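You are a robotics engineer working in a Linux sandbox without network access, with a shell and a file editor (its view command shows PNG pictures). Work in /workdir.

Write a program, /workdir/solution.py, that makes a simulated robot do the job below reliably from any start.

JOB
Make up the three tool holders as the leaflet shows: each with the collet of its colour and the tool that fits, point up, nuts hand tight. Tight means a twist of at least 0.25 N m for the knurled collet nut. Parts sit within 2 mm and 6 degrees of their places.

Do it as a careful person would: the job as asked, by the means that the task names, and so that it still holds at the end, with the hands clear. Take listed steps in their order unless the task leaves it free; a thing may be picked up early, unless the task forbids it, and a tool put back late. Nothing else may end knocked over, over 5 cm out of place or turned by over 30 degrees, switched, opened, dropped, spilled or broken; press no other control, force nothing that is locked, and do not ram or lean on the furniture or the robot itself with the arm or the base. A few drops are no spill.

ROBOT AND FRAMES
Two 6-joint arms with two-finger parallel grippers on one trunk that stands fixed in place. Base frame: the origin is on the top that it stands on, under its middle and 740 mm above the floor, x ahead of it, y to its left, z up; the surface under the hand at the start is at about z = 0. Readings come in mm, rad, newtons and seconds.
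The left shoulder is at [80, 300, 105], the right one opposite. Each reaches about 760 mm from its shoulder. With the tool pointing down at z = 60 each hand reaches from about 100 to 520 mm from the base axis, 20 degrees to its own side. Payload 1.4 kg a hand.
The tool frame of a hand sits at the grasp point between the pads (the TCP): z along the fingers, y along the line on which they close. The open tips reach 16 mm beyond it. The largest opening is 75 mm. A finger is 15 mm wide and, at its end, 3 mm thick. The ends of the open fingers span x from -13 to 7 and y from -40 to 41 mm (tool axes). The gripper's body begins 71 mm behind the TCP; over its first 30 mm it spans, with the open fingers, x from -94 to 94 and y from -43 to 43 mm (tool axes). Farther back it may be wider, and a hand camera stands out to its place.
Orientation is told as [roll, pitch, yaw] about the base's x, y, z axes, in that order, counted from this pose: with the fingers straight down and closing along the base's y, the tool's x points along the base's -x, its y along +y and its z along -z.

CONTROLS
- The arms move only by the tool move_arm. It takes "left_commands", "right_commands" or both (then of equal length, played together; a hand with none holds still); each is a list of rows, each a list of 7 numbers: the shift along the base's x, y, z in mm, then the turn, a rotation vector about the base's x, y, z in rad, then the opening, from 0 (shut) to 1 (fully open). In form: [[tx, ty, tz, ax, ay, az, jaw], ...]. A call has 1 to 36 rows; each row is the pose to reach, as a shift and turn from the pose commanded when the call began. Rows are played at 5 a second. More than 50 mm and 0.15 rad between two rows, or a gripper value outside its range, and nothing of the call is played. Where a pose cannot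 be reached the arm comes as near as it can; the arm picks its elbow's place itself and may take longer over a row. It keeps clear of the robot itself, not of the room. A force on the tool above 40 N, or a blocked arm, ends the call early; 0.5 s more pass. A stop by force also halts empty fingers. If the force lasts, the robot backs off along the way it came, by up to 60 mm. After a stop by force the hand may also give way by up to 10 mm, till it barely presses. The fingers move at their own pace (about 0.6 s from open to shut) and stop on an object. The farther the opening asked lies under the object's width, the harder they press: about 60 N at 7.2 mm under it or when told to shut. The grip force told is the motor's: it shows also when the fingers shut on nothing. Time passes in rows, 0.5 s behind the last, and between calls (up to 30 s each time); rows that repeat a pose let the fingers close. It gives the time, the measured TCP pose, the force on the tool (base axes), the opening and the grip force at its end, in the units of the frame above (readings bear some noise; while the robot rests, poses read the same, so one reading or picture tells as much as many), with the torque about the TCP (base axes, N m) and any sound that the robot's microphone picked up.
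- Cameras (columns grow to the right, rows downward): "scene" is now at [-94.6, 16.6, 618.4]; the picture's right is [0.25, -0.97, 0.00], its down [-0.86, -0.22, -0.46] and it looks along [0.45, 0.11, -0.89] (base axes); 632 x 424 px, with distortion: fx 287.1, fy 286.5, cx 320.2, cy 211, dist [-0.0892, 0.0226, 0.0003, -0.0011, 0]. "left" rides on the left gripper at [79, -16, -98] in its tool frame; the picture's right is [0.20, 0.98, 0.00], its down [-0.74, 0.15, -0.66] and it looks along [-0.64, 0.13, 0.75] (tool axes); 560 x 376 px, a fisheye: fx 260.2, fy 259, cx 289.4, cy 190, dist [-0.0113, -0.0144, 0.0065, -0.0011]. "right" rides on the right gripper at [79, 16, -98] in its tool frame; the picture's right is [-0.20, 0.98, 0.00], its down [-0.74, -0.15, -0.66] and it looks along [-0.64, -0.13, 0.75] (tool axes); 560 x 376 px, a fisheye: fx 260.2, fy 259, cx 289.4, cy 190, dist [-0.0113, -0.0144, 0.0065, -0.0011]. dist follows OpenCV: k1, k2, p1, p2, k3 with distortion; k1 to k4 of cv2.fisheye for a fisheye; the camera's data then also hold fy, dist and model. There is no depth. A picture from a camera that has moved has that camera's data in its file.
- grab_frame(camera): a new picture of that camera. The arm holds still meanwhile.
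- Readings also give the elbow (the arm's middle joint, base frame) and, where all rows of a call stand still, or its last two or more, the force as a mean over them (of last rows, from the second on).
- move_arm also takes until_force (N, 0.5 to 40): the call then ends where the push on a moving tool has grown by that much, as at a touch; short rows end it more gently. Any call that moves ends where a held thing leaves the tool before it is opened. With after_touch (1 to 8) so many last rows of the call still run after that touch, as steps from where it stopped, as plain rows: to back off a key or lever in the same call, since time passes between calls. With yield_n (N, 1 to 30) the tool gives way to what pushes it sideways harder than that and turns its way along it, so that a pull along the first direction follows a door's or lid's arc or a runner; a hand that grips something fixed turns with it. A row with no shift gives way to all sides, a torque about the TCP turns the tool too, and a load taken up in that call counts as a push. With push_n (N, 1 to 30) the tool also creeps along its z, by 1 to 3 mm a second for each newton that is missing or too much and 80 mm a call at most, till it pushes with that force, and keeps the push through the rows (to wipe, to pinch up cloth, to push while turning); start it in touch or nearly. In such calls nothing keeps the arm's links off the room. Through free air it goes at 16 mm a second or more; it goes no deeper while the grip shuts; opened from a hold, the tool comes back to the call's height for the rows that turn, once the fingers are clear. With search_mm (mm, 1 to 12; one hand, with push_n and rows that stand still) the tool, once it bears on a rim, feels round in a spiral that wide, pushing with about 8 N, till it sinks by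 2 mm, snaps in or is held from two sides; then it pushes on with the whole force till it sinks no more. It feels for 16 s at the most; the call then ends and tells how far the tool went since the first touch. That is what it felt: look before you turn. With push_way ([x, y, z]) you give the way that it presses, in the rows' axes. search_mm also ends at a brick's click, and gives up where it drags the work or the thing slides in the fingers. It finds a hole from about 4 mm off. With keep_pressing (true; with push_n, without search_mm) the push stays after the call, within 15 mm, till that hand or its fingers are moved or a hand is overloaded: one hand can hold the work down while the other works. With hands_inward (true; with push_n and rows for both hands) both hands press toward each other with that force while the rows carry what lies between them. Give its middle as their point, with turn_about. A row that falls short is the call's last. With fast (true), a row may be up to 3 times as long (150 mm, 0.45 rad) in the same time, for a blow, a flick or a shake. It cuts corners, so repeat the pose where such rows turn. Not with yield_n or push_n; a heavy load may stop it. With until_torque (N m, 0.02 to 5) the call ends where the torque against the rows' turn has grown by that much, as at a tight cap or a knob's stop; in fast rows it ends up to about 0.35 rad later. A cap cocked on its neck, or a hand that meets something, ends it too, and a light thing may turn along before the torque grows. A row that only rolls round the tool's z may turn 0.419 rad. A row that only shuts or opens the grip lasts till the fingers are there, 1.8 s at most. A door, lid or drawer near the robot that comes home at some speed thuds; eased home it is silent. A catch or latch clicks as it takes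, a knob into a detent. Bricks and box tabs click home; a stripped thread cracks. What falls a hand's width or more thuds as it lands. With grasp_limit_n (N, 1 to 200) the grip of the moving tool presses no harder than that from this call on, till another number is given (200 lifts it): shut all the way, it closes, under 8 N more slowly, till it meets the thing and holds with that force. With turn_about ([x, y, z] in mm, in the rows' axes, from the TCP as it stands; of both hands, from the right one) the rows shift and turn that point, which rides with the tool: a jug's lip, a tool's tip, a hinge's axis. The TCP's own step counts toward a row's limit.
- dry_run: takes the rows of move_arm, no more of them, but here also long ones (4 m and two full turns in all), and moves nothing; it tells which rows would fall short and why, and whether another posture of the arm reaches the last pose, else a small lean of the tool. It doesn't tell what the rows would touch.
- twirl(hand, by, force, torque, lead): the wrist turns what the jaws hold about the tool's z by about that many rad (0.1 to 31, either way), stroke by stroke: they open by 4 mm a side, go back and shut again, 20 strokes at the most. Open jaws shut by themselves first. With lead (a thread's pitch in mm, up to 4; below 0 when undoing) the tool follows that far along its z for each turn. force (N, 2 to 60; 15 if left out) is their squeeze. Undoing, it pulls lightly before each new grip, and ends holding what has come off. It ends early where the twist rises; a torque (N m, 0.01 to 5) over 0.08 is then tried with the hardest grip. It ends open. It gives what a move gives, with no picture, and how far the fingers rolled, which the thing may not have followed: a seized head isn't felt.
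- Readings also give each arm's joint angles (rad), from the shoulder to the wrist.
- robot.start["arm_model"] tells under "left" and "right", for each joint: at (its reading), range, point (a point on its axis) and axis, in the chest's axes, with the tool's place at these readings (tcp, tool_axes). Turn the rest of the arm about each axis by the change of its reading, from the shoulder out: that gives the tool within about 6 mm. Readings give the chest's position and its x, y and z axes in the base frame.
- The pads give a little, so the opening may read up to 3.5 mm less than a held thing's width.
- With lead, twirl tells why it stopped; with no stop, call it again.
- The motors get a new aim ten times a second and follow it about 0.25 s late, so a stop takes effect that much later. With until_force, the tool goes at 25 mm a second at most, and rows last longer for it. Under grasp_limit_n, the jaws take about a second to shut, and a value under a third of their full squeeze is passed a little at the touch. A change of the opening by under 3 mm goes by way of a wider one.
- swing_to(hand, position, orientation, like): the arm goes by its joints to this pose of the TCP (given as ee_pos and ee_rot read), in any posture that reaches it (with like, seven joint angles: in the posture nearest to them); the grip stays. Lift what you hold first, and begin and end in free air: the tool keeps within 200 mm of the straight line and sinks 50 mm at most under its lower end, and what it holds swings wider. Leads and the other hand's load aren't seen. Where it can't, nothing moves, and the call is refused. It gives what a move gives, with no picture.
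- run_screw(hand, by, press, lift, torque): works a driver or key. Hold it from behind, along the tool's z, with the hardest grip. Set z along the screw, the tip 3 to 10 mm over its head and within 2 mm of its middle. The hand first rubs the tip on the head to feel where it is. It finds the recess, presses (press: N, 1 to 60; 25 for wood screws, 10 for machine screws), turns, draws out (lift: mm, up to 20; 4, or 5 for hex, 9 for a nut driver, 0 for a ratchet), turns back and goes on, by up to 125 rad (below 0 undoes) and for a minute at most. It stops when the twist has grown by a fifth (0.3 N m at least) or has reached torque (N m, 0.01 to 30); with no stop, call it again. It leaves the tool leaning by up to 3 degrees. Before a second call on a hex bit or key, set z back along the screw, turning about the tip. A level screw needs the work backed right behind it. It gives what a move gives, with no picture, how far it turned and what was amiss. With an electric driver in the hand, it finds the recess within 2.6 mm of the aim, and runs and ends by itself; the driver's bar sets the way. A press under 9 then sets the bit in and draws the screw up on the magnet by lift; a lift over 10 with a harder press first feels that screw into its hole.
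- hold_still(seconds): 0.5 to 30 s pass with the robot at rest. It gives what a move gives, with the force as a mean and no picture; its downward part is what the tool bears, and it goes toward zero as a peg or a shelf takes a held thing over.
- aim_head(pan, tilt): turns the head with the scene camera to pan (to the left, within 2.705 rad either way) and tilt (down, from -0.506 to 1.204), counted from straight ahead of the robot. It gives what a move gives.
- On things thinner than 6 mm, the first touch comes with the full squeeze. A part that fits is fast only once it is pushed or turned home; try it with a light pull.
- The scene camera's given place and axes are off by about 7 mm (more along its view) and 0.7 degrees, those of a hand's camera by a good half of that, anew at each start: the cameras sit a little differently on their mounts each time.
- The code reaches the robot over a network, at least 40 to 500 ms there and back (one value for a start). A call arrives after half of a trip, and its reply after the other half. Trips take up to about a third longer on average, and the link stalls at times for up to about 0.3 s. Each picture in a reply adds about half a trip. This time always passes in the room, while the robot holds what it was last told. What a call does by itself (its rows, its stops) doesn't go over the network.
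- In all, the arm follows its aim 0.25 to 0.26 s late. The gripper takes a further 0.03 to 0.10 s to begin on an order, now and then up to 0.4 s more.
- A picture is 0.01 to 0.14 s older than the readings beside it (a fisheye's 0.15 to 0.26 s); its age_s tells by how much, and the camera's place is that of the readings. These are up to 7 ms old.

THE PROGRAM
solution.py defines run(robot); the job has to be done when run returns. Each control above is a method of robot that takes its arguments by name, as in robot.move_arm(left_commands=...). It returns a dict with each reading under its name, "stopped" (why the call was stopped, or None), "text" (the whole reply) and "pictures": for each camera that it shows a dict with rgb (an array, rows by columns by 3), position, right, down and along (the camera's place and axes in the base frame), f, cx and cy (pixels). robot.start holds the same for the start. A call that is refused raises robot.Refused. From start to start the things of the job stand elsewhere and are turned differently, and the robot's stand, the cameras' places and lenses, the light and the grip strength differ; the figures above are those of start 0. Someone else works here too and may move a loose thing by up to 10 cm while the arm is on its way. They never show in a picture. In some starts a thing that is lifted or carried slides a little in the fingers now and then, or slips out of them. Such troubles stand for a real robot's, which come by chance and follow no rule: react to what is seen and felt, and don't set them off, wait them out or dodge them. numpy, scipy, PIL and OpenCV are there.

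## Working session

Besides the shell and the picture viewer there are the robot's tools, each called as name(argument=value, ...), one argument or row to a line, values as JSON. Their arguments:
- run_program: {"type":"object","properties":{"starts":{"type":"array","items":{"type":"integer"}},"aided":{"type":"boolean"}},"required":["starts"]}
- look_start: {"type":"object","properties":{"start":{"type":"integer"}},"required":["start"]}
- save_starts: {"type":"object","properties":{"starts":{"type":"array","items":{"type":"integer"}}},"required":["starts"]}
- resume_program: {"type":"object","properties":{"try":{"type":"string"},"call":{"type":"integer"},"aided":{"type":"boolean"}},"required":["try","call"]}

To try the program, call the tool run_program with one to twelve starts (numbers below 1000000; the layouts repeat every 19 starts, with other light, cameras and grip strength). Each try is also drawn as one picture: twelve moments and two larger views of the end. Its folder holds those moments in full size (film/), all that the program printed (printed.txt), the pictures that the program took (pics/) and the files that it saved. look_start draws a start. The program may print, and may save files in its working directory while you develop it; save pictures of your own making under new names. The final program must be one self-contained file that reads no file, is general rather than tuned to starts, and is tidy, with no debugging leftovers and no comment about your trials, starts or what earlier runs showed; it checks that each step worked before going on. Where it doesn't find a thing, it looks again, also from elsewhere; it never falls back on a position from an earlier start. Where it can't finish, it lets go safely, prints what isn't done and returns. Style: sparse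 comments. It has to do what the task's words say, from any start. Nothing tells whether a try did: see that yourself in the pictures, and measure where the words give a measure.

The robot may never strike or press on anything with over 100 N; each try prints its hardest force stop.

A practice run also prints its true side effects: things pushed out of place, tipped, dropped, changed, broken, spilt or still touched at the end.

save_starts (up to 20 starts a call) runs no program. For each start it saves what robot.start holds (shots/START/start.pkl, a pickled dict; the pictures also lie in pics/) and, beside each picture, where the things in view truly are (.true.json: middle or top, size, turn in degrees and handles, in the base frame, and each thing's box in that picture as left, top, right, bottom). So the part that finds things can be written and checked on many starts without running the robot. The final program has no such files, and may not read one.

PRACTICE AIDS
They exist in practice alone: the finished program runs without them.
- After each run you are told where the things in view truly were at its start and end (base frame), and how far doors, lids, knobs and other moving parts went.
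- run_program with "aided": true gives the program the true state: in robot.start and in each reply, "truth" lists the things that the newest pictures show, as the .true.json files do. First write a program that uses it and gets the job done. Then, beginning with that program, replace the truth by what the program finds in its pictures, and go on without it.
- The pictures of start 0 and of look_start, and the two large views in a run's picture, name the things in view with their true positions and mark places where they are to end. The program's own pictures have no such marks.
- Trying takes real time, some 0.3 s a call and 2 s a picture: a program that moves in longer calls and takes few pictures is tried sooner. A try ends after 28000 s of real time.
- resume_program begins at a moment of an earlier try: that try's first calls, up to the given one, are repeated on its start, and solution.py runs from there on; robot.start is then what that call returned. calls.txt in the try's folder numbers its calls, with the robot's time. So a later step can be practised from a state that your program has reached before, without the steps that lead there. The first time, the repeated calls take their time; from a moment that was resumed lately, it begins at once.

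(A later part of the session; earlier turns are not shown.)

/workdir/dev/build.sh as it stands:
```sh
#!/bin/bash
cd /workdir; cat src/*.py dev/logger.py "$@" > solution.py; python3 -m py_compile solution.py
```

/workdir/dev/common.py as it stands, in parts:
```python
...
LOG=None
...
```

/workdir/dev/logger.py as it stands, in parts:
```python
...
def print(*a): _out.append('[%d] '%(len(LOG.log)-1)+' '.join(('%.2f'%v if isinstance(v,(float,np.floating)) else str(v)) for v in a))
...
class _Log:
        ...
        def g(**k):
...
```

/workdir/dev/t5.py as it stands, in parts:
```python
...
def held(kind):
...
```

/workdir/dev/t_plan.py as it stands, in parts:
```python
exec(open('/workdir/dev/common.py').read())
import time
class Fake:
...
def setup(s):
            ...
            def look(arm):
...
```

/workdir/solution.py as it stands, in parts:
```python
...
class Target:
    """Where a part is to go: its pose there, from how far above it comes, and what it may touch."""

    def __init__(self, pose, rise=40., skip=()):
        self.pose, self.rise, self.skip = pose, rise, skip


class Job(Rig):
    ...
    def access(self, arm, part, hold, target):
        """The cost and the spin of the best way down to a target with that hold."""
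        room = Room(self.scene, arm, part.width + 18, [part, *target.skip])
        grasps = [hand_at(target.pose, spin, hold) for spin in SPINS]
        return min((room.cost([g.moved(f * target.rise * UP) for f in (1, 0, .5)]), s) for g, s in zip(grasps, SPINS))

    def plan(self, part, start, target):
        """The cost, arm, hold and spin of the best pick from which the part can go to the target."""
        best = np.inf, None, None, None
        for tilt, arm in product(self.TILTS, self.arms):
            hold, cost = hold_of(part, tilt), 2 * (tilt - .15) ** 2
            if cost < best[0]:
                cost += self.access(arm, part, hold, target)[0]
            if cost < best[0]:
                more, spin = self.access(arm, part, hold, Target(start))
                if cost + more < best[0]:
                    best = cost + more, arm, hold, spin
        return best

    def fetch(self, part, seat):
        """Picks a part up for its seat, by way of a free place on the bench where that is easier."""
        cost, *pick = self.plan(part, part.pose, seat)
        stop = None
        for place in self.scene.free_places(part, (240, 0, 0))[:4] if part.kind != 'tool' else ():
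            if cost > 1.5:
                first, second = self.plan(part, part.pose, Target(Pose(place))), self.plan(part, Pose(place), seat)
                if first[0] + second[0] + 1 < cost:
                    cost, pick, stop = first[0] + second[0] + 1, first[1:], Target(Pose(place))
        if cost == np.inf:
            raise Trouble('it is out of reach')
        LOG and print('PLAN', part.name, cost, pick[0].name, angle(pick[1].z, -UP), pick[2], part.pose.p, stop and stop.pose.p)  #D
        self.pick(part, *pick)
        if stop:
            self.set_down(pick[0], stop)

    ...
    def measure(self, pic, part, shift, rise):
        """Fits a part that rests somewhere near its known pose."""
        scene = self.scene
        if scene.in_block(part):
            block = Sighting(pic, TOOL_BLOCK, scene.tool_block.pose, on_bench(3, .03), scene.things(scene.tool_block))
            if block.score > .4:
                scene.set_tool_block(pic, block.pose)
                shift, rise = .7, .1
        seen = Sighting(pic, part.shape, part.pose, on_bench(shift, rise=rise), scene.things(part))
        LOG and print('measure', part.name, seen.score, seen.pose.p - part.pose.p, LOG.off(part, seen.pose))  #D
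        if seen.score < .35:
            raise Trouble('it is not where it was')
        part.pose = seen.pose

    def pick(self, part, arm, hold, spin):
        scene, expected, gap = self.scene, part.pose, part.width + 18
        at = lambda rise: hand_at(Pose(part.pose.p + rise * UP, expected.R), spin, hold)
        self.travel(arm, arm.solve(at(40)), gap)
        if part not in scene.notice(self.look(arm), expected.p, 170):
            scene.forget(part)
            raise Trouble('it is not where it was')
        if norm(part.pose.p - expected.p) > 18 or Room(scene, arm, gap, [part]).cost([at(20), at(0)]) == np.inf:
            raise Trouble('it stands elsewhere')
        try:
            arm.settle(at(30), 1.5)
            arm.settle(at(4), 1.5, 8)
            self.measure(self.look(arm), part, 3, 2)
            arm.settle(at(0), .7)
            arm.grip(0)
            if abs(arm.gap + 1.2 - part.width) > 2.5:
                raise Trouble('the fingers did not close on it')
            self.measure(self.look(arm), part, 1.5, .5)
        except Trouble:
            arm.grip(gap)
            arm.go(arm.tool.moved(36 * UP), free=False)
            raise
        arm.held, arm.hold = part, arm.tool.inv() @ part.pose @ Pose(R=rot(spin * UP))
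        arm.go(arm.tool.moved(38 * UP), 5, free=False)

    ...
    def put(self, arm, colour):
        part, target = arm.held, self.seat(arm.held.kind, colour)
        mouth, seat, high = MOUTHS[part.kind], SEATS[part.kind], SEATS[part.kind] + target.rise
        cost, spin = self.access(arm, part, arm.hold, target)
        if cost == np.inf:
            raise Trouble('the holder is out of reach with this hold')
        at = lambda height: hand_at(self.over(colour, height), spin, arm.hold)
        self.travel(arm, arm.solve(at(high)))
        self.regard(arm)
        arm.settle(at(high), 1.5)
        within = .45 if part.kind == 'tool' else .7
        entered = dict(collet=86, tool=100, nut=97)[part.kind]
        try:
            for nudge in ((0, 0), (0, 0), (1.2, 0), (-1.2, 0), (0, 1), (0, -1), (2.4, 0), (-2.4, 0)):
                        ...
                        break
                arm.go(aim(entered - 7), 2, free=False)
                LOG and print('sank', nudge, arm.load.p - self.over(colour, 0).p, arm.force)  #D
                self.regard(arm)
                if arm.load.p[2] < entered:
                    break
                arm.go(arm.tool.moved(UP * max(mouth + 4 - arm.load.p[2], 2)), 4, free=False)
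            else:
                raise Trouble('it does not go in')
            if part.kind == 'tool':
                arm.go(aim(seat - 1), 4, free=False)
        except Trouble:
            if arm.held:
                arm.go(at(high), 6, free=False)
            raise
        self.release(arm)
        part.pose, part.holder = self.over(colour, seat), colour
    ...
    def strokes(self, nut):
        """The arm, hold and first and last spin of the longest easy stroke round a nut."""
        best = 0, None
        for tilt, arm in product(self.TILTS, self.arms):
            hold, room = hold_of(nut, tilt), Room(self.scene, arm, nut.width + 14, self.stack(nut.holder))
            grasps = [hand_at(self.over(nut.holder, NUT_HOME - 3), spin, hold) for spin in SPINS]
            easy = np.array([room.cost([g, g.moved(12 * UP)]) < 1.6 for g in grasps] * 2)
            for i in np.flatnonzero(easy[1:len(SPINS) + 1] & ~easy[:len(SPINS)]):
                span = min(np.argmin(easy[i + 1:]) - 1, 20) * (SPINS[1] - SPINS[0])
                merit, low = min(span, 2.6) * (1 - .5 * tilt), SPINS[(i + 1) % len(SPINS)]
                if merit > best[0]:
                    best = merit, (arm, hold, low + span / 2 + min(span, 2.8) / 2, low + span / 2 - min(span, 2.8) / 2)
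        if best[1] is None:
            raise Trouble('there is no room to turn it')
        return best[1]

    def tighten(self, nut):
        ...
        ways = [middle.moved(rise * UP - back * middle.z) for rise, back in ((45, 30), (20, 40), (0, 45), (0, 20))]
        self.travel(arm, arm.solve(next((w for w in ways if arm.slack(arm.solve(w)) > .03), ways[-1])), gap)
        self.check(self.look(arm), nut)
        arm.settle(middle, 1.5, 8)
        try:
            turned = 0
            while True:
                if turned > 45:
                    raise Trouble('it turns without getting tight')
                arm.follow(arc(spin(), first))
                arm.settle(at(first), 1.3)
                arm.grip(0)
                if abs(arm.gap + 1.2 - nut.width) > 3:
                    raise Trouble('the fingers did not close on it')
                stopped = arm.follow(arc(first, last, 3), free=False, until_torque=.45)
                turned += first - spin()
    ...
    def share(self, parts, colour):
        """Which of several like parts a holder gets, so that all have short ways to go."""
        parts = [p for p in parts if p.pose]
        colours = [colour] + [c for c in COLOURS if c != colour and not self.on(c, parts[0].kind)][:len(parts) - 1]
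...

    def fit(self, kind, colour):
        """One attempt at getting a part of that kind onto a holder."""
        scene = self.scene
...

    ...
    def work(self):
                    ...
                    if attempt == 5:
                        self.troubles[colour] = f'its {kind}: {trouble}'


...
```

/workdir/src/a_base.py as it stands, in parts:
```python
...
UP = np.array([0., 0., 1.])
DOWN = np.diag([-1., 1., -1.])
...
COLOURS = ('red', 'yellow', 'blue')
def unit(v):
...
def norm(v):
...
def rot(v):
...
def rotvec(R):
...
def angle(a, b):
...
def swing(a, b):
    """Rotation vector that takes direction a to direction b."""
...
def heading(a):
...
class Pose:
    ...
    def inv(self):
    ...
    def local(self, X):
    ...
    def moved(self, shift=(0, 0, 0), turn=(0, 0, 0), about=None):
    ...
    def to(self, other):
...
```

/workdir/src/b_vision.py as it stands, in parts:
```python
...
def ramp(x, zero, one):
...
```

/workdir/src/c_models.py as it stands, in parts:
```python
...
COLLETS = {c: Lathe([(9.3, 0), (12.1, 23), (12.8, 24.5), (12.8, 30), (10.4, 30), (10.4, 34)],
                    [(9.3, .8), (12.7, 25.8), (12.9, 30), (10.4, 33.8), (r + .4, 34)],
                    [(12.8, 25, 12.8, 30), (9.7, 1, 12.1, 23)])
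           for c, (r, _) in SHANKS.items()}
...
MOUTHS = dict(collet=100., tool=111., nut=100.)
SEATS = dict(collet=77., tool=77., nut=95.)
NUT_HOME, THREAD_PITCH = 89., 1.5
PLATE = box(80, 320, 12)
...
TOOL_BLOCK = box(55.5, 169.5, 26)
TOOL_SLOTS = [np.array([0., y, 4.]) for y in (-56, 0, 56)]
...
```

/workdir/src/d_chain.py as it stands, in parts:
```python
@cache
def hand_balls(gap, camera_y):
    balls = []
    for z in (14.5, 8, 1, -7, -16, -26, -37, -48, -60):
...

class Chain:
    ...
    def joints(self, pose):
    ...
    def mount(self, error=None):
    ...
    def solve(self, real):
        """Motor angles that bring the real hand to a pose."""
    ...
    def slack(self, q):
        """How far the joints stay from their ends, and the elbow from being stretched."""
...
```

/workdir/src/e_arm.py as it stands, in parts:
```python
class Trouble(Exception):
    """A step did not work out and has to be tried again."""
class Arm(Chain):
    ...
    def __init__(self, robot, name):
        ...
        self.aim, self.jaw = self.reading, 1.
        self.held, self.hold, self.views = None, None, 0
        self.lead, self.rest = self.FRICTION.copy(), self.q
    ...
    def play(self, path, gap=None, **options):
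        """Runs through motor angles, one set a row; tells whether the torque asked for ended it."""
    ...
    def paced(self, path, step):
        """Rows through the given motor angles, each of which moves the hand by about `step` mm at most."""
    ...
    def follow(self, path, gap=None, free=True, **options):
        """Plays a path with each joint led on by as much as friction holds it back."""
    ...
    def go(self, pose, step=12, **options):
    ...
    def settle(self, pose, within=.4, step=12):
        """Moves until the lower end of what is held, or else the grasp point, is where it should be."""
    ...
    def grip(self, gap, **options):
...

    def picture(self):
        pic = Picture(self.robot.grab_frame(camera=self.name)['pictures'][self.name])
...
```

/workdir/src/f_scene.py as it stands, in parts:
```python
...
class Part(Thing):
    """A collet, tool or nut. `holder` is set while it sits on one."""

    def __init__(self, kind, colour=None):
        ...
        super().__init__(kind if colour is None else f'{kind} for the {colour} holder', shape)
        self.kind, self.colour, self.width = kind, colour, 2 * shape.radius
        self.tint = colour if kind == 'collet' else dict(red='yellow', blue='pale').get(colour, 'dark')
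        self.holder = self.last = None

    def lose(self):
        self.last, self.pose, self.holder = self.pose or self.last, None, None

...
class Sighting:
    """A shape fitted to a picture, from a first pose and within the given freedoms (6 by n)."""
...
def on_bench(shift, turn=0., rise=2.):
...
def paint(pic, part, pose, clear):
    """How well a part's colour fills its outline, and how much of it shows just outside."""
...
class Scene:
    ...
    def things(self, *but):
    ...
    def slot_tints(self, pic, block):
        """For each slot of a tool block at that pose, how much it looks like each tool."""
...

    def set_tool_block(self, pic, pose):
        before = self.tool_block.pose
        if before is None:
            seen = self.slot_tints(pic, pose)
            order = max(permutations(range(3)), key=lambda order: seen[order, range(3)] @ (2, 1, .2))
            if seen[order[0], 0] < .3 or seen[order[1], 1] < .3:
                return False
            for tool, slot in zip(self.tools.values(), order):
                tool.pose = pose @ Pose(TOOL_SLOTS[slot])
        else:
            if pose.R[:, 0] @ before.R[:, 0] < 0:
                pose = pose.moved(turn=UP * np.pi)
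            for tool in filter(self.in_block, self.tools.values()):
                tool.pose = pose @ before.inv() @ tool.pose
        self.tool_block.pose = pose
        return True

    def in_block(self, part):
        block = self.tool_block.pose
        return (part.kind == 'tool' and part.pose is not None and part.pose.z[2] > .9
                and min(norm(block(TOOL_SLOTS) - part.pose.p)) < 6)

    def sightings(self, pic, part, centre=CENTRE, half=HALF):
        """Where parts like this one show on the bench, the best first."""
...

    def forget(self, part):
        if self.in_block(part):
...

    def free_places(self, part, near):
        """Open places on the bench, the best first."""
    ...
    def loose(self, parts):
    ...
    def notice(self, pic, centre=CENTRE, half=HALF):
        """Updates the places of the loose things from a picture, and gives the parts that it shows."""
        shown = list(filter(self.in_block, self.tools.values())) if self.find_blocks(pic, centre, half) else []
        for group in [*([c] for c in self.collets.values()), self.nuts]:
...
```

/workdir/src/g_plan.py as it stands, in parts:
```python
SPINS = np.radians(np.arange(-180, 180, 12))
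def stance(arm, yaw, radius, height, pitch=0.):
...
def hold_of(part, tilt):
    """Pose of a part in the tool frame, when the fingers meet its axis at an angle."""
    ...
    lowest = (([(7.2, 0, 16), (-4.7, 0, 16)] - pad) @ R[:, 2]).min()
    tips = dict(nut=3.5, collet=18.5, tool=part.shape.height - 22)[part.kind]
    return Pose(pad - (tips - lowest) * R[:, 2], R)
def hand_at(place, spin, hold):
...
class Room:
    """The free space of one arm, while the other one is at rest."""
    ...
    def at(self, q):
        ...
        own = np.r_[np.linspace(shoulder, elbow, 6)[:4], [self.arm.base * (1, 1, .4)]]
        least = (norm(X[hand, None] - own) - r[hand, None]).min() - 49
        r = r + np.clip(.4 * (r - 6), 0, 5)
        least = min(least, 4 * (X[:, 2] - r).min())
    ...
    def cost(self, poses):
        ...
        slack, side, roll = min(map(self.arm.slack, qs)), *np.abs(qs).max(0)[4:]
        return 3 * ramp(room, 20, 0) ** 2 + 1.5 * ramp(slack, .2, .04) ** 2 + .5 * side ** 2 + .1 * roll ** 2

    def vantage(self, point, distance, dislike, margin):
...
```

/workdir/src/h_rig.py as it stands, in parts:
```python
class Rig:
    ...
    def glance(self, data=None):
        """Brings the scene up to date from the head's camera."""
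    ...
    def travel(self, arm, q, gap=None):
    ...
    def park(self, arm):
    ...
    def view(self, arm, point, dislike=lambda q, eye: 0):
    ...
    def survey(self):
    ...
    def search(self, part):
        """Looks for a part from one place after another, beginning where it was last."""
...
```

```bash
cd /workdir && cat > /tmp/e.py <<'E'
import sys;sys.path.insert(0,'dev');from sub import *
sub('c_models.py',"""                    [(9.3, .8), (12.7, 25.8), (12.9, 30), (10.4, 33.8), (r + .4, 34)],
                    [(12.8, 25, 12.8, 30), (9.7, 1, 12.1, 23)])""","""                    [(9.2, .8), (12.6, 25.8), (12.8, 30), (10.3, 33.8), (r + .4, 34)],
                    [(12.7, 25, 12.7, 30), (9.6, 1, 12, 23)])""")
sub('c_models.py',"NUT_HOME, THREAD_PITCH = 89., 1.5","NUT_HOME, THREAD_LEAD = 89., 1.5 / (2 * np.pi)")
sub('e_arm.py',"self.held, self.hold, self.views = None, None, 0","self.held, self.hold, self.views, self.shunned = None, None, 0, []")
# scene
sub('f_scene.py','''    """A collet, tool or nut. `holder` is set while it sits on one."""''','''    """A collet, tool or nut. `holder` is set while it sits on one, `slot` while it stands in the tool block."""''')
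sub('f_scene.py',"self.kind, self.colour, self.width = kind, colour, 2 * shape.radius","self.kind, self.colour, self.width = kind, colour, np.ceil(2 * shape.radius)")
sub('f_scene.py',"        self.holder = self.last = None\n","        self.holder = self.slot = self.last = None\n        self.turned = 0.\n")
sub('f_scene.py',"self.last, self.pose, self.holder = self.pose or self.last, None, None","self.last, self.pose, self.holder, self.turned = self.pose or self.last, None, None, 0.")
cut('f_scene.py',"    def set_tool_block","    def sightings",'''    def set_tool_block(self, pic, pose):
        before = self.tool_block.pose
        if before is None:
            seen = self.slot_tints(pic, pose)
            order = max(permutations(range(3)), key=lambda order: seen[order, range(3)] @ (2, 1, .2))
            if seen[order[0], 0] < .3 or seen[order[1], 1] < .3:
                return False
            for tool, slot in zip(self.tools.values(), order):
                tool.slot = Pose(TOOL_SLOTS[slot])
        elif pose.R[:, 0] @ before.R[:, 0] < 0:
            pose = pose.moved(turn=UP * np.pi)
        self.tool_block.pose = pose
        for tool in self.in_block:
            tool.pose = Pose(pose(tool.slot.p))
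        return True

    @property
    def in_block(self):
        return [tool for tool in self.tools.values() if tool.slot]

''')
cut('f_scene.py',"    def forget","    def free_places","")
sub('f_scene.py',"shown = list(filter(self.in_block, self.tools.values())) if","shown = self.in_block if")
# plan
sub('g_plan.py',"tool=part.shape.height - 22)","tool=part.shape.height - 29)")
sub('g_plan.py',"""        least = (norm(X[hand, None] - own) - r[hand, None]).min() - 49
""","""        apart = (norm(X[hand, None] - own) - r[hand, None]).min(1)
        least = min(apart[:-CAMERA_BALLS].min() - 60, apart.min() - 42)
""")
sub('d_chain.py',"@cache\ndef hand_balls","CAMERA_BALLS = 4\n\n\n@cache\ndef hand_balls")
sub('g_plan.py',"""        return 3 * ramp(room, 20, 0) ** 2 + 1.5 * ramp(slack, .2, .04) ** 2 + .5 * side ** 2 + .1 * roll ** 2
""","""        failed = sum(1.5 * ramp(norm(turn), .8, 0) for shift, turn in map(poses[0].to, self.arm.shunned)
                     if norm(shift) < 20)
        return 3 * ramp(room, 20, 0) ** 2 + 1.5 * ramp(slack, .2, .04) ** 2 + .5 * side ** 2 + .1 * roll ** 2 + failed
""")
E
python3 /tmp/e.py; cat > src/i_job.py <<'E'
class Target:
    """Where a part is to go: its pose there, from how far above it comes, and what it may touch."""

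    def __init__(self, pose, rise=40., skip=()):
        self.pose, self.rise, self.skip = pose, rise, skip


class Job(Rig):
    TILTS = (.2, 0, .35, .5, -.2, .65, -.4, .8, 1.)
    NUDGES = [(0, 0, 0)] * 3 + [(1, 0, 0), (-1, 0, 0), (0, .8, 0), (0, -.8, 0), (2, 0, 0), (-2, 0, 0)]
    TWIST = .6

    def __init__(self, robot):
        super().__init__(robot)
        self.tight, self.troubles = set(), {}

    def stack(self, colour):
        return [self.scene.holders[colour], *(p for p in self.scene.parts if p.holder == colour)]

    def on(self, colour, kind):
        return next((p for p in self.stack(colour)[1:] if p.kind == kind), None)

    def over(self, colour, height):
        return Pose(self.scene.holders[colour].pose.p + height * UP)

    def seat(self, kind, colour):
        stack = self.stack(colour)
        top = max(t.pose.p[2] + t.shape.height for t in stack)
        return Target(self.over(colour, SEATS[kind]), top + (26 if kind == 'tool' else 16) - SEATS[kind], stack)

    def access(self, arm, part, hold, target):
        """The cost and the spin of the best way down to a target with that hold."""
        room = Room(self.scene, arm, part.width + 18, [part, *target.skip])
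        grasps = [hand_at(target.pose, spin, hold) for spin in SPINS]
        return min((room.cost([g.moved(f * target.rise * UP) for f in (0, 1, .5)]), s) for g, s in zip(grasps, SPINS))

    def plan(self, part, start, target):
        """The cost, arm, hold and spin of the best pick from which the part can go to the target."""
        best = np.inf, None, None, None
        for tilt, arm in product(self.TILTS, self.arms):
            hold, cost = hold_of(part, tilt), 2 * (tilt - .15) ** 2
            if cost < best[0]:
                cost += self.access(arm, part, hold, target)[0]
            if cost < best[0]:
                more, spin = self.access(arm, part, hold, Target(start))
                if cost + more < best[0]:
                    best = cost + more, arm, hold, spin
        return best

    def fetch(self, part, seat):
        """Picks a part up for its seat, by way of a free place on the bench where that is easier."""
        cost, *pick = self.plan(part, part.pose, seat)
        stop = None
        for place in self.scene.free_places(part, (240, 0, 0))[:4] if part.kind != 'tool' else ():
            if cost > 1.5:
                first, second = self.plan(part, part.pose, Target(Pose(place))), self.plan(part, Pose(place), seat)
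                if first[0] + second[0] + 1 < cost:
                    cost, pick, stop = first[0] + second[0] + 1, first[1:], Target(Pose(place))
        if cost == np.inf:
            raise Trouble('it is out of reach')
        LOG and print('PLAN', part.name, cost, pick[0].name, angle(pick[1].z, -UP), pick[2], part.pose.p, stop and stop.pose.p)  #D
        self.pick(part, *pick)
        if stop:
            self.set_down(pick[0], stop)

    def set_down(self, arm, target):
        part = arm.held
        spin = self.access(arm, part, arm.hold, target)[1]
        at = lambda rise: hand_at(target.pose.moved(rise * UP), spin, arm.hold)
        self.travel(arm, arm.solve(at(40)))
        self.regard(arm)
        arm.settle(at(7), 1.5, 8)
        arm.go(at(-4), 2, free=False)
        self.release(arm)
        part.pose = Pose(part.pose.p * (1, 1, 0) + target.pose.p * UP, target.pose.R)
        arm.go(at(40), 8, free=False)

    def measure(self, pic, part, shift):
        """Fits a part that rests somewhere near its known pose."""
        scene, start, rise = self.scene, Pose(part.pose.p * (1, 1, 0)), .5
        if part.slot:
            level = scene.tool_block.pose.moved(-scene.tool_block.pose.p * UP, swing(scene.tool_block.pose.z, UP))
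            block = Sighting(pic, TOOL_BLOCK, level, on_bench(3, .03, .25), scene.things(scene.tool_block))
            if block.score > .4:
                scene.set_tool_block(pic, block.pose)
            start, shift, rise = part.pose, .5, .05
        seen = Sighting(pic, part.shape, start, on_bench(shift, rise=rise), scene.things(part))
        LOG and print('measure', part.name, seen.score, seen.pose.p - start.p, LOG.off(part, seen.pose))  #D
        if seen.score < .3:
            raise Trouble('it is not where it was')
        part.pose = seen.pose

    def pick(self, part, arm, hold, spin):
        scene, expected, gap = self.scene, part.pose, part.width + 18
        at = lambda rise: hand_at(Pose(part.pose.p + rise * UP, expected.R), spin, hold)
        arm.shunned.append(at(0))
        self.travel(arm, arm.solve(at(40)), gap)
        arm.shunned.pop()
        if part not in scene.notice(self.look(arm), expected.p, 170):
            part.lose()
            raise Trouble('it is not where it was')
        if norm(part.pose.p - expected.p) > 18 or Room(scene, arm, gap, [part]).cost([at(0), at(20)]) == np.inf:
            raise Trouble('it stands elsewhere')
        try:
            arm.settle(at(35), 1.5)
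            arm.settle(at(4), 1.5, 8)
            self.measure(self.look(arm), part, 3)
            arm.settle(at(0), .7)
            arm.grip(0)
            if not arm.spans(part):
                raise Trouble('the fingers did not close on it')
            self.measure(self.look(arm), part, 1.5)
        except Trouble:
            arm.shunned.append(at(0))
            arm.grip(gap)
            arm.go(arm.tool.moved(max(at(40).p[2] - arm.tool.p[2], 2) * UP), free=False)
            raise
        arm.held, arm.hold, part.slot = part, arm.tool.inv() @ part.pose @ Pose(R=rot(spin * UP)), None
        arm.go(arm.tool.moved(42 * UP), 5, free=False)
        self.regard(arm)

    def regard(self, arm):
        """Looks where the hand is, and whether the part has slid or swung in the fingers."""
        part, pic = arm.held, self.look(arm)
        pose, pad, side, none = arm.load, arm.tool(6 * UP), arm.tool.R[:, 1], np.zeros(3)
        ray = unit(pose.p - pic.pose.p)
        across = np.c_[np.r_[.4 * side, none], np.r_[.4 * np.cross(ray, side), none], np.r_[none, .01 * ray]]
        merit = lambda fit: sum(map(fit.share, range(3))) if part.kind == 'tool' else 3 * fit.score
        for _ in range(4):
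            guesses = [(0, pose)] + [(.25, pose.moved(-by * pose.z)) for by in range(-4, 25, 2) if by]
            guesses += [(.35, pose.moved(turn=by * side, about=pad)) for by in .05 * np.r_[-6:0, 1:7]]
            seen = [(doubt, Sighting(pic, part.shape, g, across, self.scene.things(part), pad)) for doubt, g in guesses]
            doubt, best = max(seen, key=lambda s: merit(s[1].fit) - s[0])
            LOG and print('regard', merit(seen[0][1].fit), merit(best.fit), (pose.inv() @ best.pose).p, 'SLID %s' % doubt * bool(doubt), LOG.off(part, best.pose))  #D
            pose = best.pose
            if not doubt:
                break
        part.pose, arm.hold = pose, arm.tool.inv() @ pose

    def touch(self, arm, height):
        """The held part's lower end bears on a face at that height, which tells how far it is from the camera."""
        load, eye = arm.load, (arm.tool @ arm.mount()).p
        end = eye + (load.p - eye) * (height - eye[2]) / (load.p[2] - eye[2])
        gripped = load(load.local(arm.tool(6 * UP)) * UP)
        arm.hold = arm.tool.inv() @ load.moved(end - load.p, swing(load.z, gripped - end))

    def put(self, arm, colour):
        part, target = arm.held, self.seat(arm.held.kind, colour)
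        mouth, high = MOUTHS[part.kind], SEATS[part.kind] + target.rise
        within, entered, floor = dict(collet=(.8, 86, 79), tool=(.45, 88, 79), nut=(.6, 97, 90))[part.kind]
        cost, spin = self.access(arm, part, arm.hold, target)
        if cost == np.inf:
            self.put_away(arm)
            raise Trouble('the holder is out of reach with this hold')
        at = lambda height: hand_at(self.over(colour, height), spin, arm.hold)
        self.travel(arm, arm.solve(at(high)))
        self.regard(arm)
        arm.settle(at(high), 1.5)
        try:
            for nudge in self.NUDGES:
                aim = lambda height: at(height).moved(rot(spin * UP) @ nudge)
                astray = lambda: norm((arm.load.p - (aim(0) @ arm.hold).p)[:2])
                for _ in range(4):
                    arm.settle(aim(mouth + 3), within, 6)
                    self.regard(arm)
                    if astray() < 1.6 * within:
                        break
                LOG and print('hover', nudge, arm.load.p - self.over(colour, 0).p, arm.force)  #D
                for height in np.linspace(mouth, floor, round((mouth - floor) / 10) + 1)[1:]:
                    arm.go(aim(height), 2.5, free=False)
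                    LOG and print('  sank', arm.load.p - self.over(colour, 0).p, arm.force)  #D
                    if arm.load.p[2] > height + 5.5:
                        break
                if arm.load.p[2] < entered and astray() < 7:
                    break
                if part.kind == 'tool' and abs(arm.load.p[2] - mouth) < 12:
                    self.touch(arm, mouth - .3)
                arm.go(arm.tool.moved(UP * max(mouth + 4 - arm.load.p[2], 2)), 4, free=False)
            else:
                raise Trouble('it does not go in')
        except Trouble:
            if arm.held:
                arm.go(arm.tool.moved(UP * max(high - arm.load.p[2], 2)), 6, free=False)
            raise
        self.release(arm)
        part.pose, part.holder = target.pose, colour
        arm.go(self.above(arm, arm.tool), 8, free=False)
        self.check(arm, part)

    def put_away(self, arm):
        """Sets down what the hand holds, on a free place nearby."""
        targets = [Target(Pose(place)) for place in self.scene.free_places(arm.held, arm.tool.p * (1, 1, 0))]
        self.set_down(arm, min(targets, key=lambda target: self.access(arm, arm.held, arm.hold, target)))

    def release(self, arm):
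        part, arm.held = arm.held, None
        arm.play([arm.q])
        arm.grip(part.width + 13)

    def above(self, arm, pose):
        """A pose up and back from a grasp, as far as the arm allows."""
        ways = [pose.moved(rise * UP - back * pose.z) for rise, back in ((20, 25), (0, 40), (26, 0), (0, 25), (0, 10))]
        return next((way for way in ways if arm.slack(arm.solve(way)) > .025), ways[-1])

    def shows(self, pic, part):
        """How far above its supposed place a part on a holder shows; None if it is not there."""
        others = self.scene.things(part)
        seen = Sighting(pic, part.shape, part.pose, on_bench(.3, rise=3), others)
        tint = paint(pic, part, seen.pose, pic.free > 0)[0]
        LOG and print('check', part.name, seen.score, tint, seen.pose.p - part.pose.p, LOG.off(part, seen.pose))  #D
        if pic.anchored and seen.score > (.4 if part.kind == 'nut' else .3) and (part.kind != 'collet' or tint > .3):
            return seen.pose.p[2] - part.pose.p[2]

    def check(self, arm, part):
        """Makes sure that a part sits where it should, looking from other sides in case of doubt."""
        eyes, heights = [], []
        for _ in range(3):
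            dislike = lambda q, eye: sum(ramp(norm(eye - e), 120, 0) for e in eyes)
            pic = self.view(arm, part.middle, dislike) if eyes else self.look(arm)
            eyes.append(pic.pose.p)
            heights.append(self.shows(pic, part))
            if heights[-1] is not None and abs(heights[-1]) < 2:
                return
        if heights.count(None) > 1:
            part.lose()
            raise Trouble('it is not on the holder')
        raise Trouble('it does not sit at its height')

    def strokes(self, nut):
        """The arm, hold and first and last spin of the longest easy stroke round a nut."""
        best = 0, None
        for tilt, arm in product(self.TILTS, self.arms):
            hold, room = hold_of(nut, tilt), Room(self.scene, arm, nut.width + 14, self.stack(nut.holder))
            grasps = [hand_at(self.over(nut.holder, NUT_HOME - 3), spin, hold) for spin in SPINS]
            easy = np.array([room.cost([g, g.moved(35 * UP)]) < 1.6 for g in grasps] * 2)
            for i in np.flatnonzero(easy[1:len(SPINS) + 1] & ~easy[:len(SPINS)]):
                span = min(np.argmin(easy[i + 1:]) - 1, 20) * (SPINS[1] - SPINS[0])
                merit = min(span, 2.6) * (1 - .5 * abs(tilt)) * (1 - norm(nut.pose.p - arm.base) / 3000)
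                middle, half = SPINS[(i + 1) % len(SPINS)] + span / 2, min(span, 2.8) / 2
                if merit > best[0]:
                    best = merit, (arm, hold, middle + half, middle - half)
        if best[1] is None:
            raise Trouble('there is no room to turn it')
        return best[1]

    def tighten(self, nut):
        colour, gap = nut.holder, nut.width + 14
        arm, hold, first, last = self.strokes(nut)
        LOG and print('strokes', arm.name, angle(hold.z, -UP), first, last)  #D
        middle = (first + last) / 2
        at = lambda spin, sunk=0: hand_at(nut.pose.moved(-sunk * UP), spin, hold)
        spin = lambda: middle + rotvec(arm.tool.R @ at(middle).R.T)[2]
        twist = lambda: (arm.torque + np.cross(arm.tool.p - nut.pose.p, arm.force) / 1000)[2]

        def arc(end, step=.11, sunk=0):
            return [arm.solve(at(s, sunk)) for s in np.linspace(spin(), end, int(abs(end - spin()) / step) + 2)]

        def turn():
            """Runs the nut down briskly while there is thread left, and feels its way near the end."""
            before, left = spin(), (SEATS['nut'] - NUT_HOME) / THREAD_LEAD - .8 - nut.turned
            by, step, sunk, torque = (left, .11, 3, .6) if left > .3 else (.3, .04, 1, .3)
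            if arm.follow(arc(max(last, before - by), step, sunk), free=False, until_torque=torque) or twist() > .25:
                for goal in spin() - .03 * np.arange(1, 8):
                    LOG and print('  twist', twist(), goal, spin(), arm.force)  #D
                    if twist() >= self.TWIST:
                        break
                    arm.play(arc(goal, sunk=1)[1:])
            nut.turned += before - spin()
            nut.pose = self.over(colour, max(NUT_HOME, SEATS['nut'] - nut.turned * THREAD_LEAD))
            LOG and print('  stroke', nut.turned, twist(), arm.force, (arm.tool @ hold).p - self.over(colour, 0).p)  #D

        arm.shunned.append(at(middle))
        self.travel(arm, arm.solve(self.above(arm, at(middle))), gap)
        arm.shunned.pop()
        self.look(arm)
        arm.settle(self.above(arm, at(middle)), 2)
        arm.settle(at(middle), 1.5, 8)
        try:
            for _ in range(120):
                if not arm.spans(nut) or spin() < last + .1:
                    arm.play([arm.q] * 2, gap)
                    arm.follow(arc(first))
                    arm.settle(at(first), 1.3)
                    arm.grip(0)
                    if not arm.spans(nut):
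                        raise Trouble('the fingers did not close on it')
                turn()
                if twist() >= self.TWIST:
                    break
            else:
                raise Trouble('it turns without getting tight')
            LOG and print('TIGHT', nut.turned, twist())  #D
        finally:
            arm.play([arm.q] * 2, gap)
            arm.follow(arc(middle))
            arm.go(self.above(arm, arm.tool), 8, free=False)
        nut.pose = self.over(colour, NUT_HOME)
        self.check(arm, nut)
        self.tight.add(colour)

    def share(self, parts, colour):
        """Which of several like parts a holder gets, so that all have short ways to go."""
        parts = [p for p in parts if p.pose]
        colours = [colour] + [c for c in COLOURS if c != colour and not self.on(c, parts[0].kind)][:len(parts) - 1]
        ways = [[norm(p.pose.p - self.over(c, 0).p) ** 2 for p in parts] for c in colours]
        return parts[linear_sum_assignment(ways)[1][0]]

    def fit(self, kind, colour):
        """One attempt at getting a part of that kind onto a holder."""
        scene = self.scene
        if not any(arm.held for arm in self.arms) and not self.on(colour, kind):
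            parts = scene.loose(dict(collet=[scene.collets[colour]], tool=[scene.tools[colour]], nut=scene.nuts)[kind])
            self.glance()
            if not any(part.pose for part in parts):
                self.search(parts[0])
            self.fetch(self.share(parts, colour), self.seat(kind, colour))
        for arm in self.arms:
            if arm.held:
                self.put(arm, colour)
        if kind == 'nut' and self.on(colour, kind):
            self.tighten(self.on(colour, kind))

    def done(self, kind, colour):
        return colour in self.tight if kind == 'nut' else self.on(colour, kind) is not None

    def work(self):
        for kind, colour in product(SEATS, COLOURS):
            trouble = None
            for _ in range(4):
                if self.done(kind, colour) or colour in self.troubles:
                    break
                try:
                    self.fit(kind, colour)
                except Trouble as met:
                    trouble = met
                    LOG and print('TROUBLE', kind, colour, trouble)  #D
            if not self.done(kind, colour):
                self.troubles.setdefault(colour, f'its {kind}: {trouble}')
            for arm in self.arms:
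                if arm.held:
                    self.put_away(arm)


def run(robot):
    job = Job(robot)
    job.survey()
    job.work()
    for arm in job.arms:
        job.park(arm)
    print('END', job.troubles)
E
python3 - <<'E'
import sys;sys.path.insert(0,'/workdir/dev');from sub import *
sub('e_arm.py',"    def picture(self):",'''    def spans(self, part):
        return abs(self.gap + 1.25 - part.width) < (1 if part.kind == 'tool' else 2.8)

    def picture(self):''')
E
python3 dev/t_plan.py 2>&1 | cut -c1-260
```

```text
0 l.20:.0 l.20:.1 l.20:.0 r.80:.2 l.50:.1 r.35:.0 l.20:1.5 [l.00 2.8] l.35:.3 [l.20 2.8] r.35:.3 [l.20 2.7] 18
1 r.20:.0 r.35:.1 r.20:.3 r.35:.2 r.20:.0 (0.8) r.35:.2 l.35:.3 [r.20 2.7] l.50:.2 [r.00 2.8] r.20:2.1 [r.00 2.8] 19
2 r.20:.0 r.50:.3 r.20:.2 r.35:.2 r.35:.0 r.35:.0 r.35:.3 [r.00 2.8] r.35:.3 [r.00 2.8] r.35:.6 [r.00 2.8] 10
3 l.20:.0 l.50:1.4 r.20:.0 r.35:.2 r.20:.1 (0.8) r.35:.0 l.35:.3 [l.20 2.7] l.50:.2 [r.00 2.8] r.35:.3 [r.00 2.8] 18
4 l.20:.0 l.50:.0 r.20:.0 r.35:.2 r.35:.0 r.35:.0 l.35:.3 [r.20 2.7] r.20:1.0 [r.00 2.8] r.35:.3 [r.00 2.8] 10
5 r.20:.0 r.50:.0 l.80:.2 r.35:.2 r.35:.0 r.35:.0 l.35:.3 [l.20 2.5] r.35:.3 [r.00 2.8] r.35:.3 [r.00 2.8] 10
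6 r.20:.0 r.35:.0 r.20:.1 r.35:.2 r.35:.0 r.35:.0 r.20:.3 [r.00 2.8] TROUBLE it is out of reach 15
7 r.20:.2 r.20:.1 r.20:.0 r.35:.2 r.35:.1 r.35:.0 r.65:.2 [r.00 2.8] r.35:.3 [r.00 2.8] r.35:.8 [r.00 2.8] 9
8 l.20:.0 r.20:.0 r.65:.4 r.35:.2 l1.00:1.9 r.35:.5 l.35:.3 [l.20 2.7] r.35:.3 [r.00 2.8] r.35:.3 [r.00 2.8] 10
9 l-.20:.3 l.35:.0 r.20:.0 r.35:.3 l1.00:2.2 r.20:.4 (1.2) l.35:.3 [l.20 2.8] r.35:.3 [r.00 2.8] r.35:.3 [r.00 2.8] 12
10 l.65:.0 l.50:.0 r.20:.0 r.35:.2 <long 44> l1.00:.2 r.35:.2 l.35:.3 [r.20 2.7] l.50:.2 [r.00 2.8] r.35:.3 [r.00 2.8] 10
11 r.20:.1 r.20:.0 l.80:.1 r.35:.3 r.35:.1 r.35:.1 l.35:.3 [r.20 2.7] r.35:.4 [r.00 2.8] r.35:.3 [r.00 2.8] 9
12 l.20:.1 l.20:.0 l.20:.0 l.80:.9 l.35:.0 l.35:.0 l.35:.3 [l.00 2.8] l.35:1.8 [l.20 2.8] r.35:.3 [l.00 2.8] 16
13 r.20:.0 r.20:.0 r.20:.3 r.35:.2 r.35:.0 r.35:.0 l.35:.3 [r.00 2.8] l.65:.2 [r.00 2.8] r-.20:.5 >140,0> r.35:.3 [r.00 2.8] 17
14 l.35:.0 r.20:.0 r.20:.0 r.35:.2 r.35:.0 r.35:.0 l.35:.3 [r.20 2.8] r.35:.4 [r.00 2.8] r.20:.7 [r.00 2.8] 9
15 r.20:.2 l.50:.0 l.65:.0 r.35:.2 l1.00:1.5 r.20:.3 (1.0) l.65:.6 [r.20 2.7] r.50:.3 [r.00 2.8] r.35:.3 [r.00 2.8] 12
16 r.20:.1 r.20:.0 r.80:.0 r.35:.2 r.20:1.5 (0.6) r.35:.0 r.35:.3 [r.20 2.8] r.35:.3 [r.00 2.8] r.35:.3 [r.00 2.8] 9
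17 r.50:.6 l.50:.0 r.20:.1 r.35:.8 r.35:.7 r.20:.1 (1.0) l.35:.3 [r.20 2.7] l.50:.2 [r.00 2.8] r.35:.3 [r.00 2.8] 10
18 l.20:.0 r.20:.0 r.20:.0 r.35:.3 r.35:.5 r.20:1.2 (1.0) l.35:.3 [l.20 2.7] r.35:.3 [r.00 2.8] r.35:.3 [r.00 2.8] 9
```

```bash
cd /workdir && cat > /tmp/t.py <<'E'
__name__='x'
exec(open('/workdir/dev/t_plan.py').read())
J=setup(6);S=J.scene
for a in J.arms:a.rest=stance(a,1.5*np.sign(a.base[1]),230,230,.55)
print([(t.name,t.pose.p) for t in S.things() if t.name in('nut','tool block','plate')])
for c in COLOURS:
    for k,p in(('collet',S.collets[c]),('tool',S.tools[c])):p.pose=J.over(c,77);p.holder=c
for n in S.nuts:
    print(n.pose.p,[[round(J.access(a,n,hold_of(n,t),Target(n.pose))[0],1) for t in J.TILTS] for a in J.arms])
E
python3 /tmp/t.py | sed 's/np.float64//g'
```

```text
[('plate', array([ 260., -250.,    0.])), ('tool block', array([ 240., -565.,    0.])), ('nut', array([368., -77.,   0.])), ('nut', array([ 160., -255.,    0.])), ('nut', array([  74., -565.,    0.]))]
[368. -77.   0.] [[(0.9), (1.3), (0.3), (0.2), (0.8), (0.2), (0.8), (0.5), inf], [(0.3), (0.4), (0.3), (0.3), (0.5), (0.5), (0.6), (0.9), inf]]
[ 160. -255.    0.] [[inf, inf, inf, inf, inf, inf, inf, inf, inf], [inf, inf, inf, inf, inf, inf, inf, inf, inf]]
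[  74. -565.    0.] [[inf, inf, inf, inf, inf, inf, inf, inf, inf], [(0.3), (0.4), (0.3), (0.2), (0.4), (0.2), (0.5), (0.4), inf]]
```

```bash
cd /workdir && cat > /tmp/x.py <<'E'
def _run(robot):
    job=Job(robot);LOG.job=None;rng=np.random.default_rng(1)
    arm=job.arms[1]
    for gap in (60,28):
      arm.play(arm.paced([stance(arm,0,240,190,0)],30),gap)
      n=0
      while n<450:
            yaw=rng.uniform(-1.2,.9);z=rng.uniform(18,75);tilt=rng.uniform(-.5,.8);spin=rng.uniform(-2.1,2.1)
            R=rot((spin+yaw)*UP)@rot((0,-tilt,0))@DOWN
            path=[arm.joints(Pose(arm.base*(1,1,0)+r*heading(yaw)+UP*z,R)) for r in np.linspace(220,70,31)]
            path=[q for q in path if arm.slack(q)>0]
            if len(path)<15:continue
            n+=1
            path=list(np.linspace(arm.q,path[0],6)[1:-1])+path
            rows=[np.r_[(*arm.aim.to(arm.pose(p)),gap/75)].tolist() for p in path]
            try:o=robot.dry_run(**{arm.name+'_commands':rows})
            except robot.Refused as e:continue
            LOG.extra.append((gap,path,o['text'],(yaw,z,tilt,spin)))
E
dev/build.sh /tmp/x.py
```

```text
(no output)
```

run_program(
  starts=[0],
  aided=true,
)

```text
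start 0: the program ran to its end; ended at 1 s after 1 calls; force stops 0; side effects: none; picture: runs/014_start0/film.png
truly, at the start (base frame, mm): red-ringed collet middle [178.0, 63.0, 17.0], turned 145.0 degrees; thin end mill middle [344.0, -225.0, 37.0], turned -109.0 degrees; yellow-ringed collet middle [199.0, 171.0, 17.0], turned -92.0 degrees; spotting drill middle [380.0, -120.0, 41.0], turned -109.0 degrees; blue-ringed collet middle [209.0, 451.0, 17.0], turned 116.0 degrees; thick end mill middle [362.0, -172.0, 46.0], turned -109.0 degrees; knurled collet nut middle [186.0, 238.0, 11.0], turned -74.0 degrees; knurled collet nut middle [424.0, 83.0, 11.0], turned -154.0 degrees; knurled collet nut middle [205.0, -57.0, 11.0], turned -43.0 degrees; tool block middle [362.0, -172.0, 13.0], turned -109.0 degrees; collet block middle [285.0, 390.0, 9.0], turned -90.0 degrees; leaflet middle [618.0, 186.0, 133.0], turned -90.0 degrees; calculator middle [670.0, -380.0, 10.0], turned -102.0 degrees; magnifying glass middle [670.0, 560.0, 9.0], turned -70.0 degrees
truly, at the end (base frame, mm): red-ringed collet middle [178.0, 63.0, 17.0], turned 145.0 degrees; thin end mill middle [344.0, -225.0, 37.0], turned -109.0 degrees; yellow-ringed collet middle [199.0, 171.0, 17.0], turned -92.0 degrees; spotting drill middle [380.0, -120.0, 41.0], turned -109.0 degrees; blue-ringed collet middle [209.0, 451.0, 17.0], turned 116.0 degrees; thick end mill middle [362.0, -172.0, 46.0], turned -109.0 degrees; knurled collet nut middle [186.0, 238.0, 11.0], turned -74.0 degrees; knurled collet nut middle [424.0, 83.0, 11.0], turned -154.0 degrees; knurled collet nut middle [205.0, -57.0, 11.0], turned -43.0 degrees; collet block middle [285.0, 390.0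, 9.0], turned -90.0 degrees; tool block middle [362.0, -172.0, 13.0], turned -109.0 degrees; leaflet middle [618.0, 186.0, 133.0], turned -90.0 degrees; magnifying glass middle [670.0, 560.0, 9.0], turned -70.0 degrees; calculator middle [670.0, -380.0, 10.0], turned -102.0 degrees
CRASH
```

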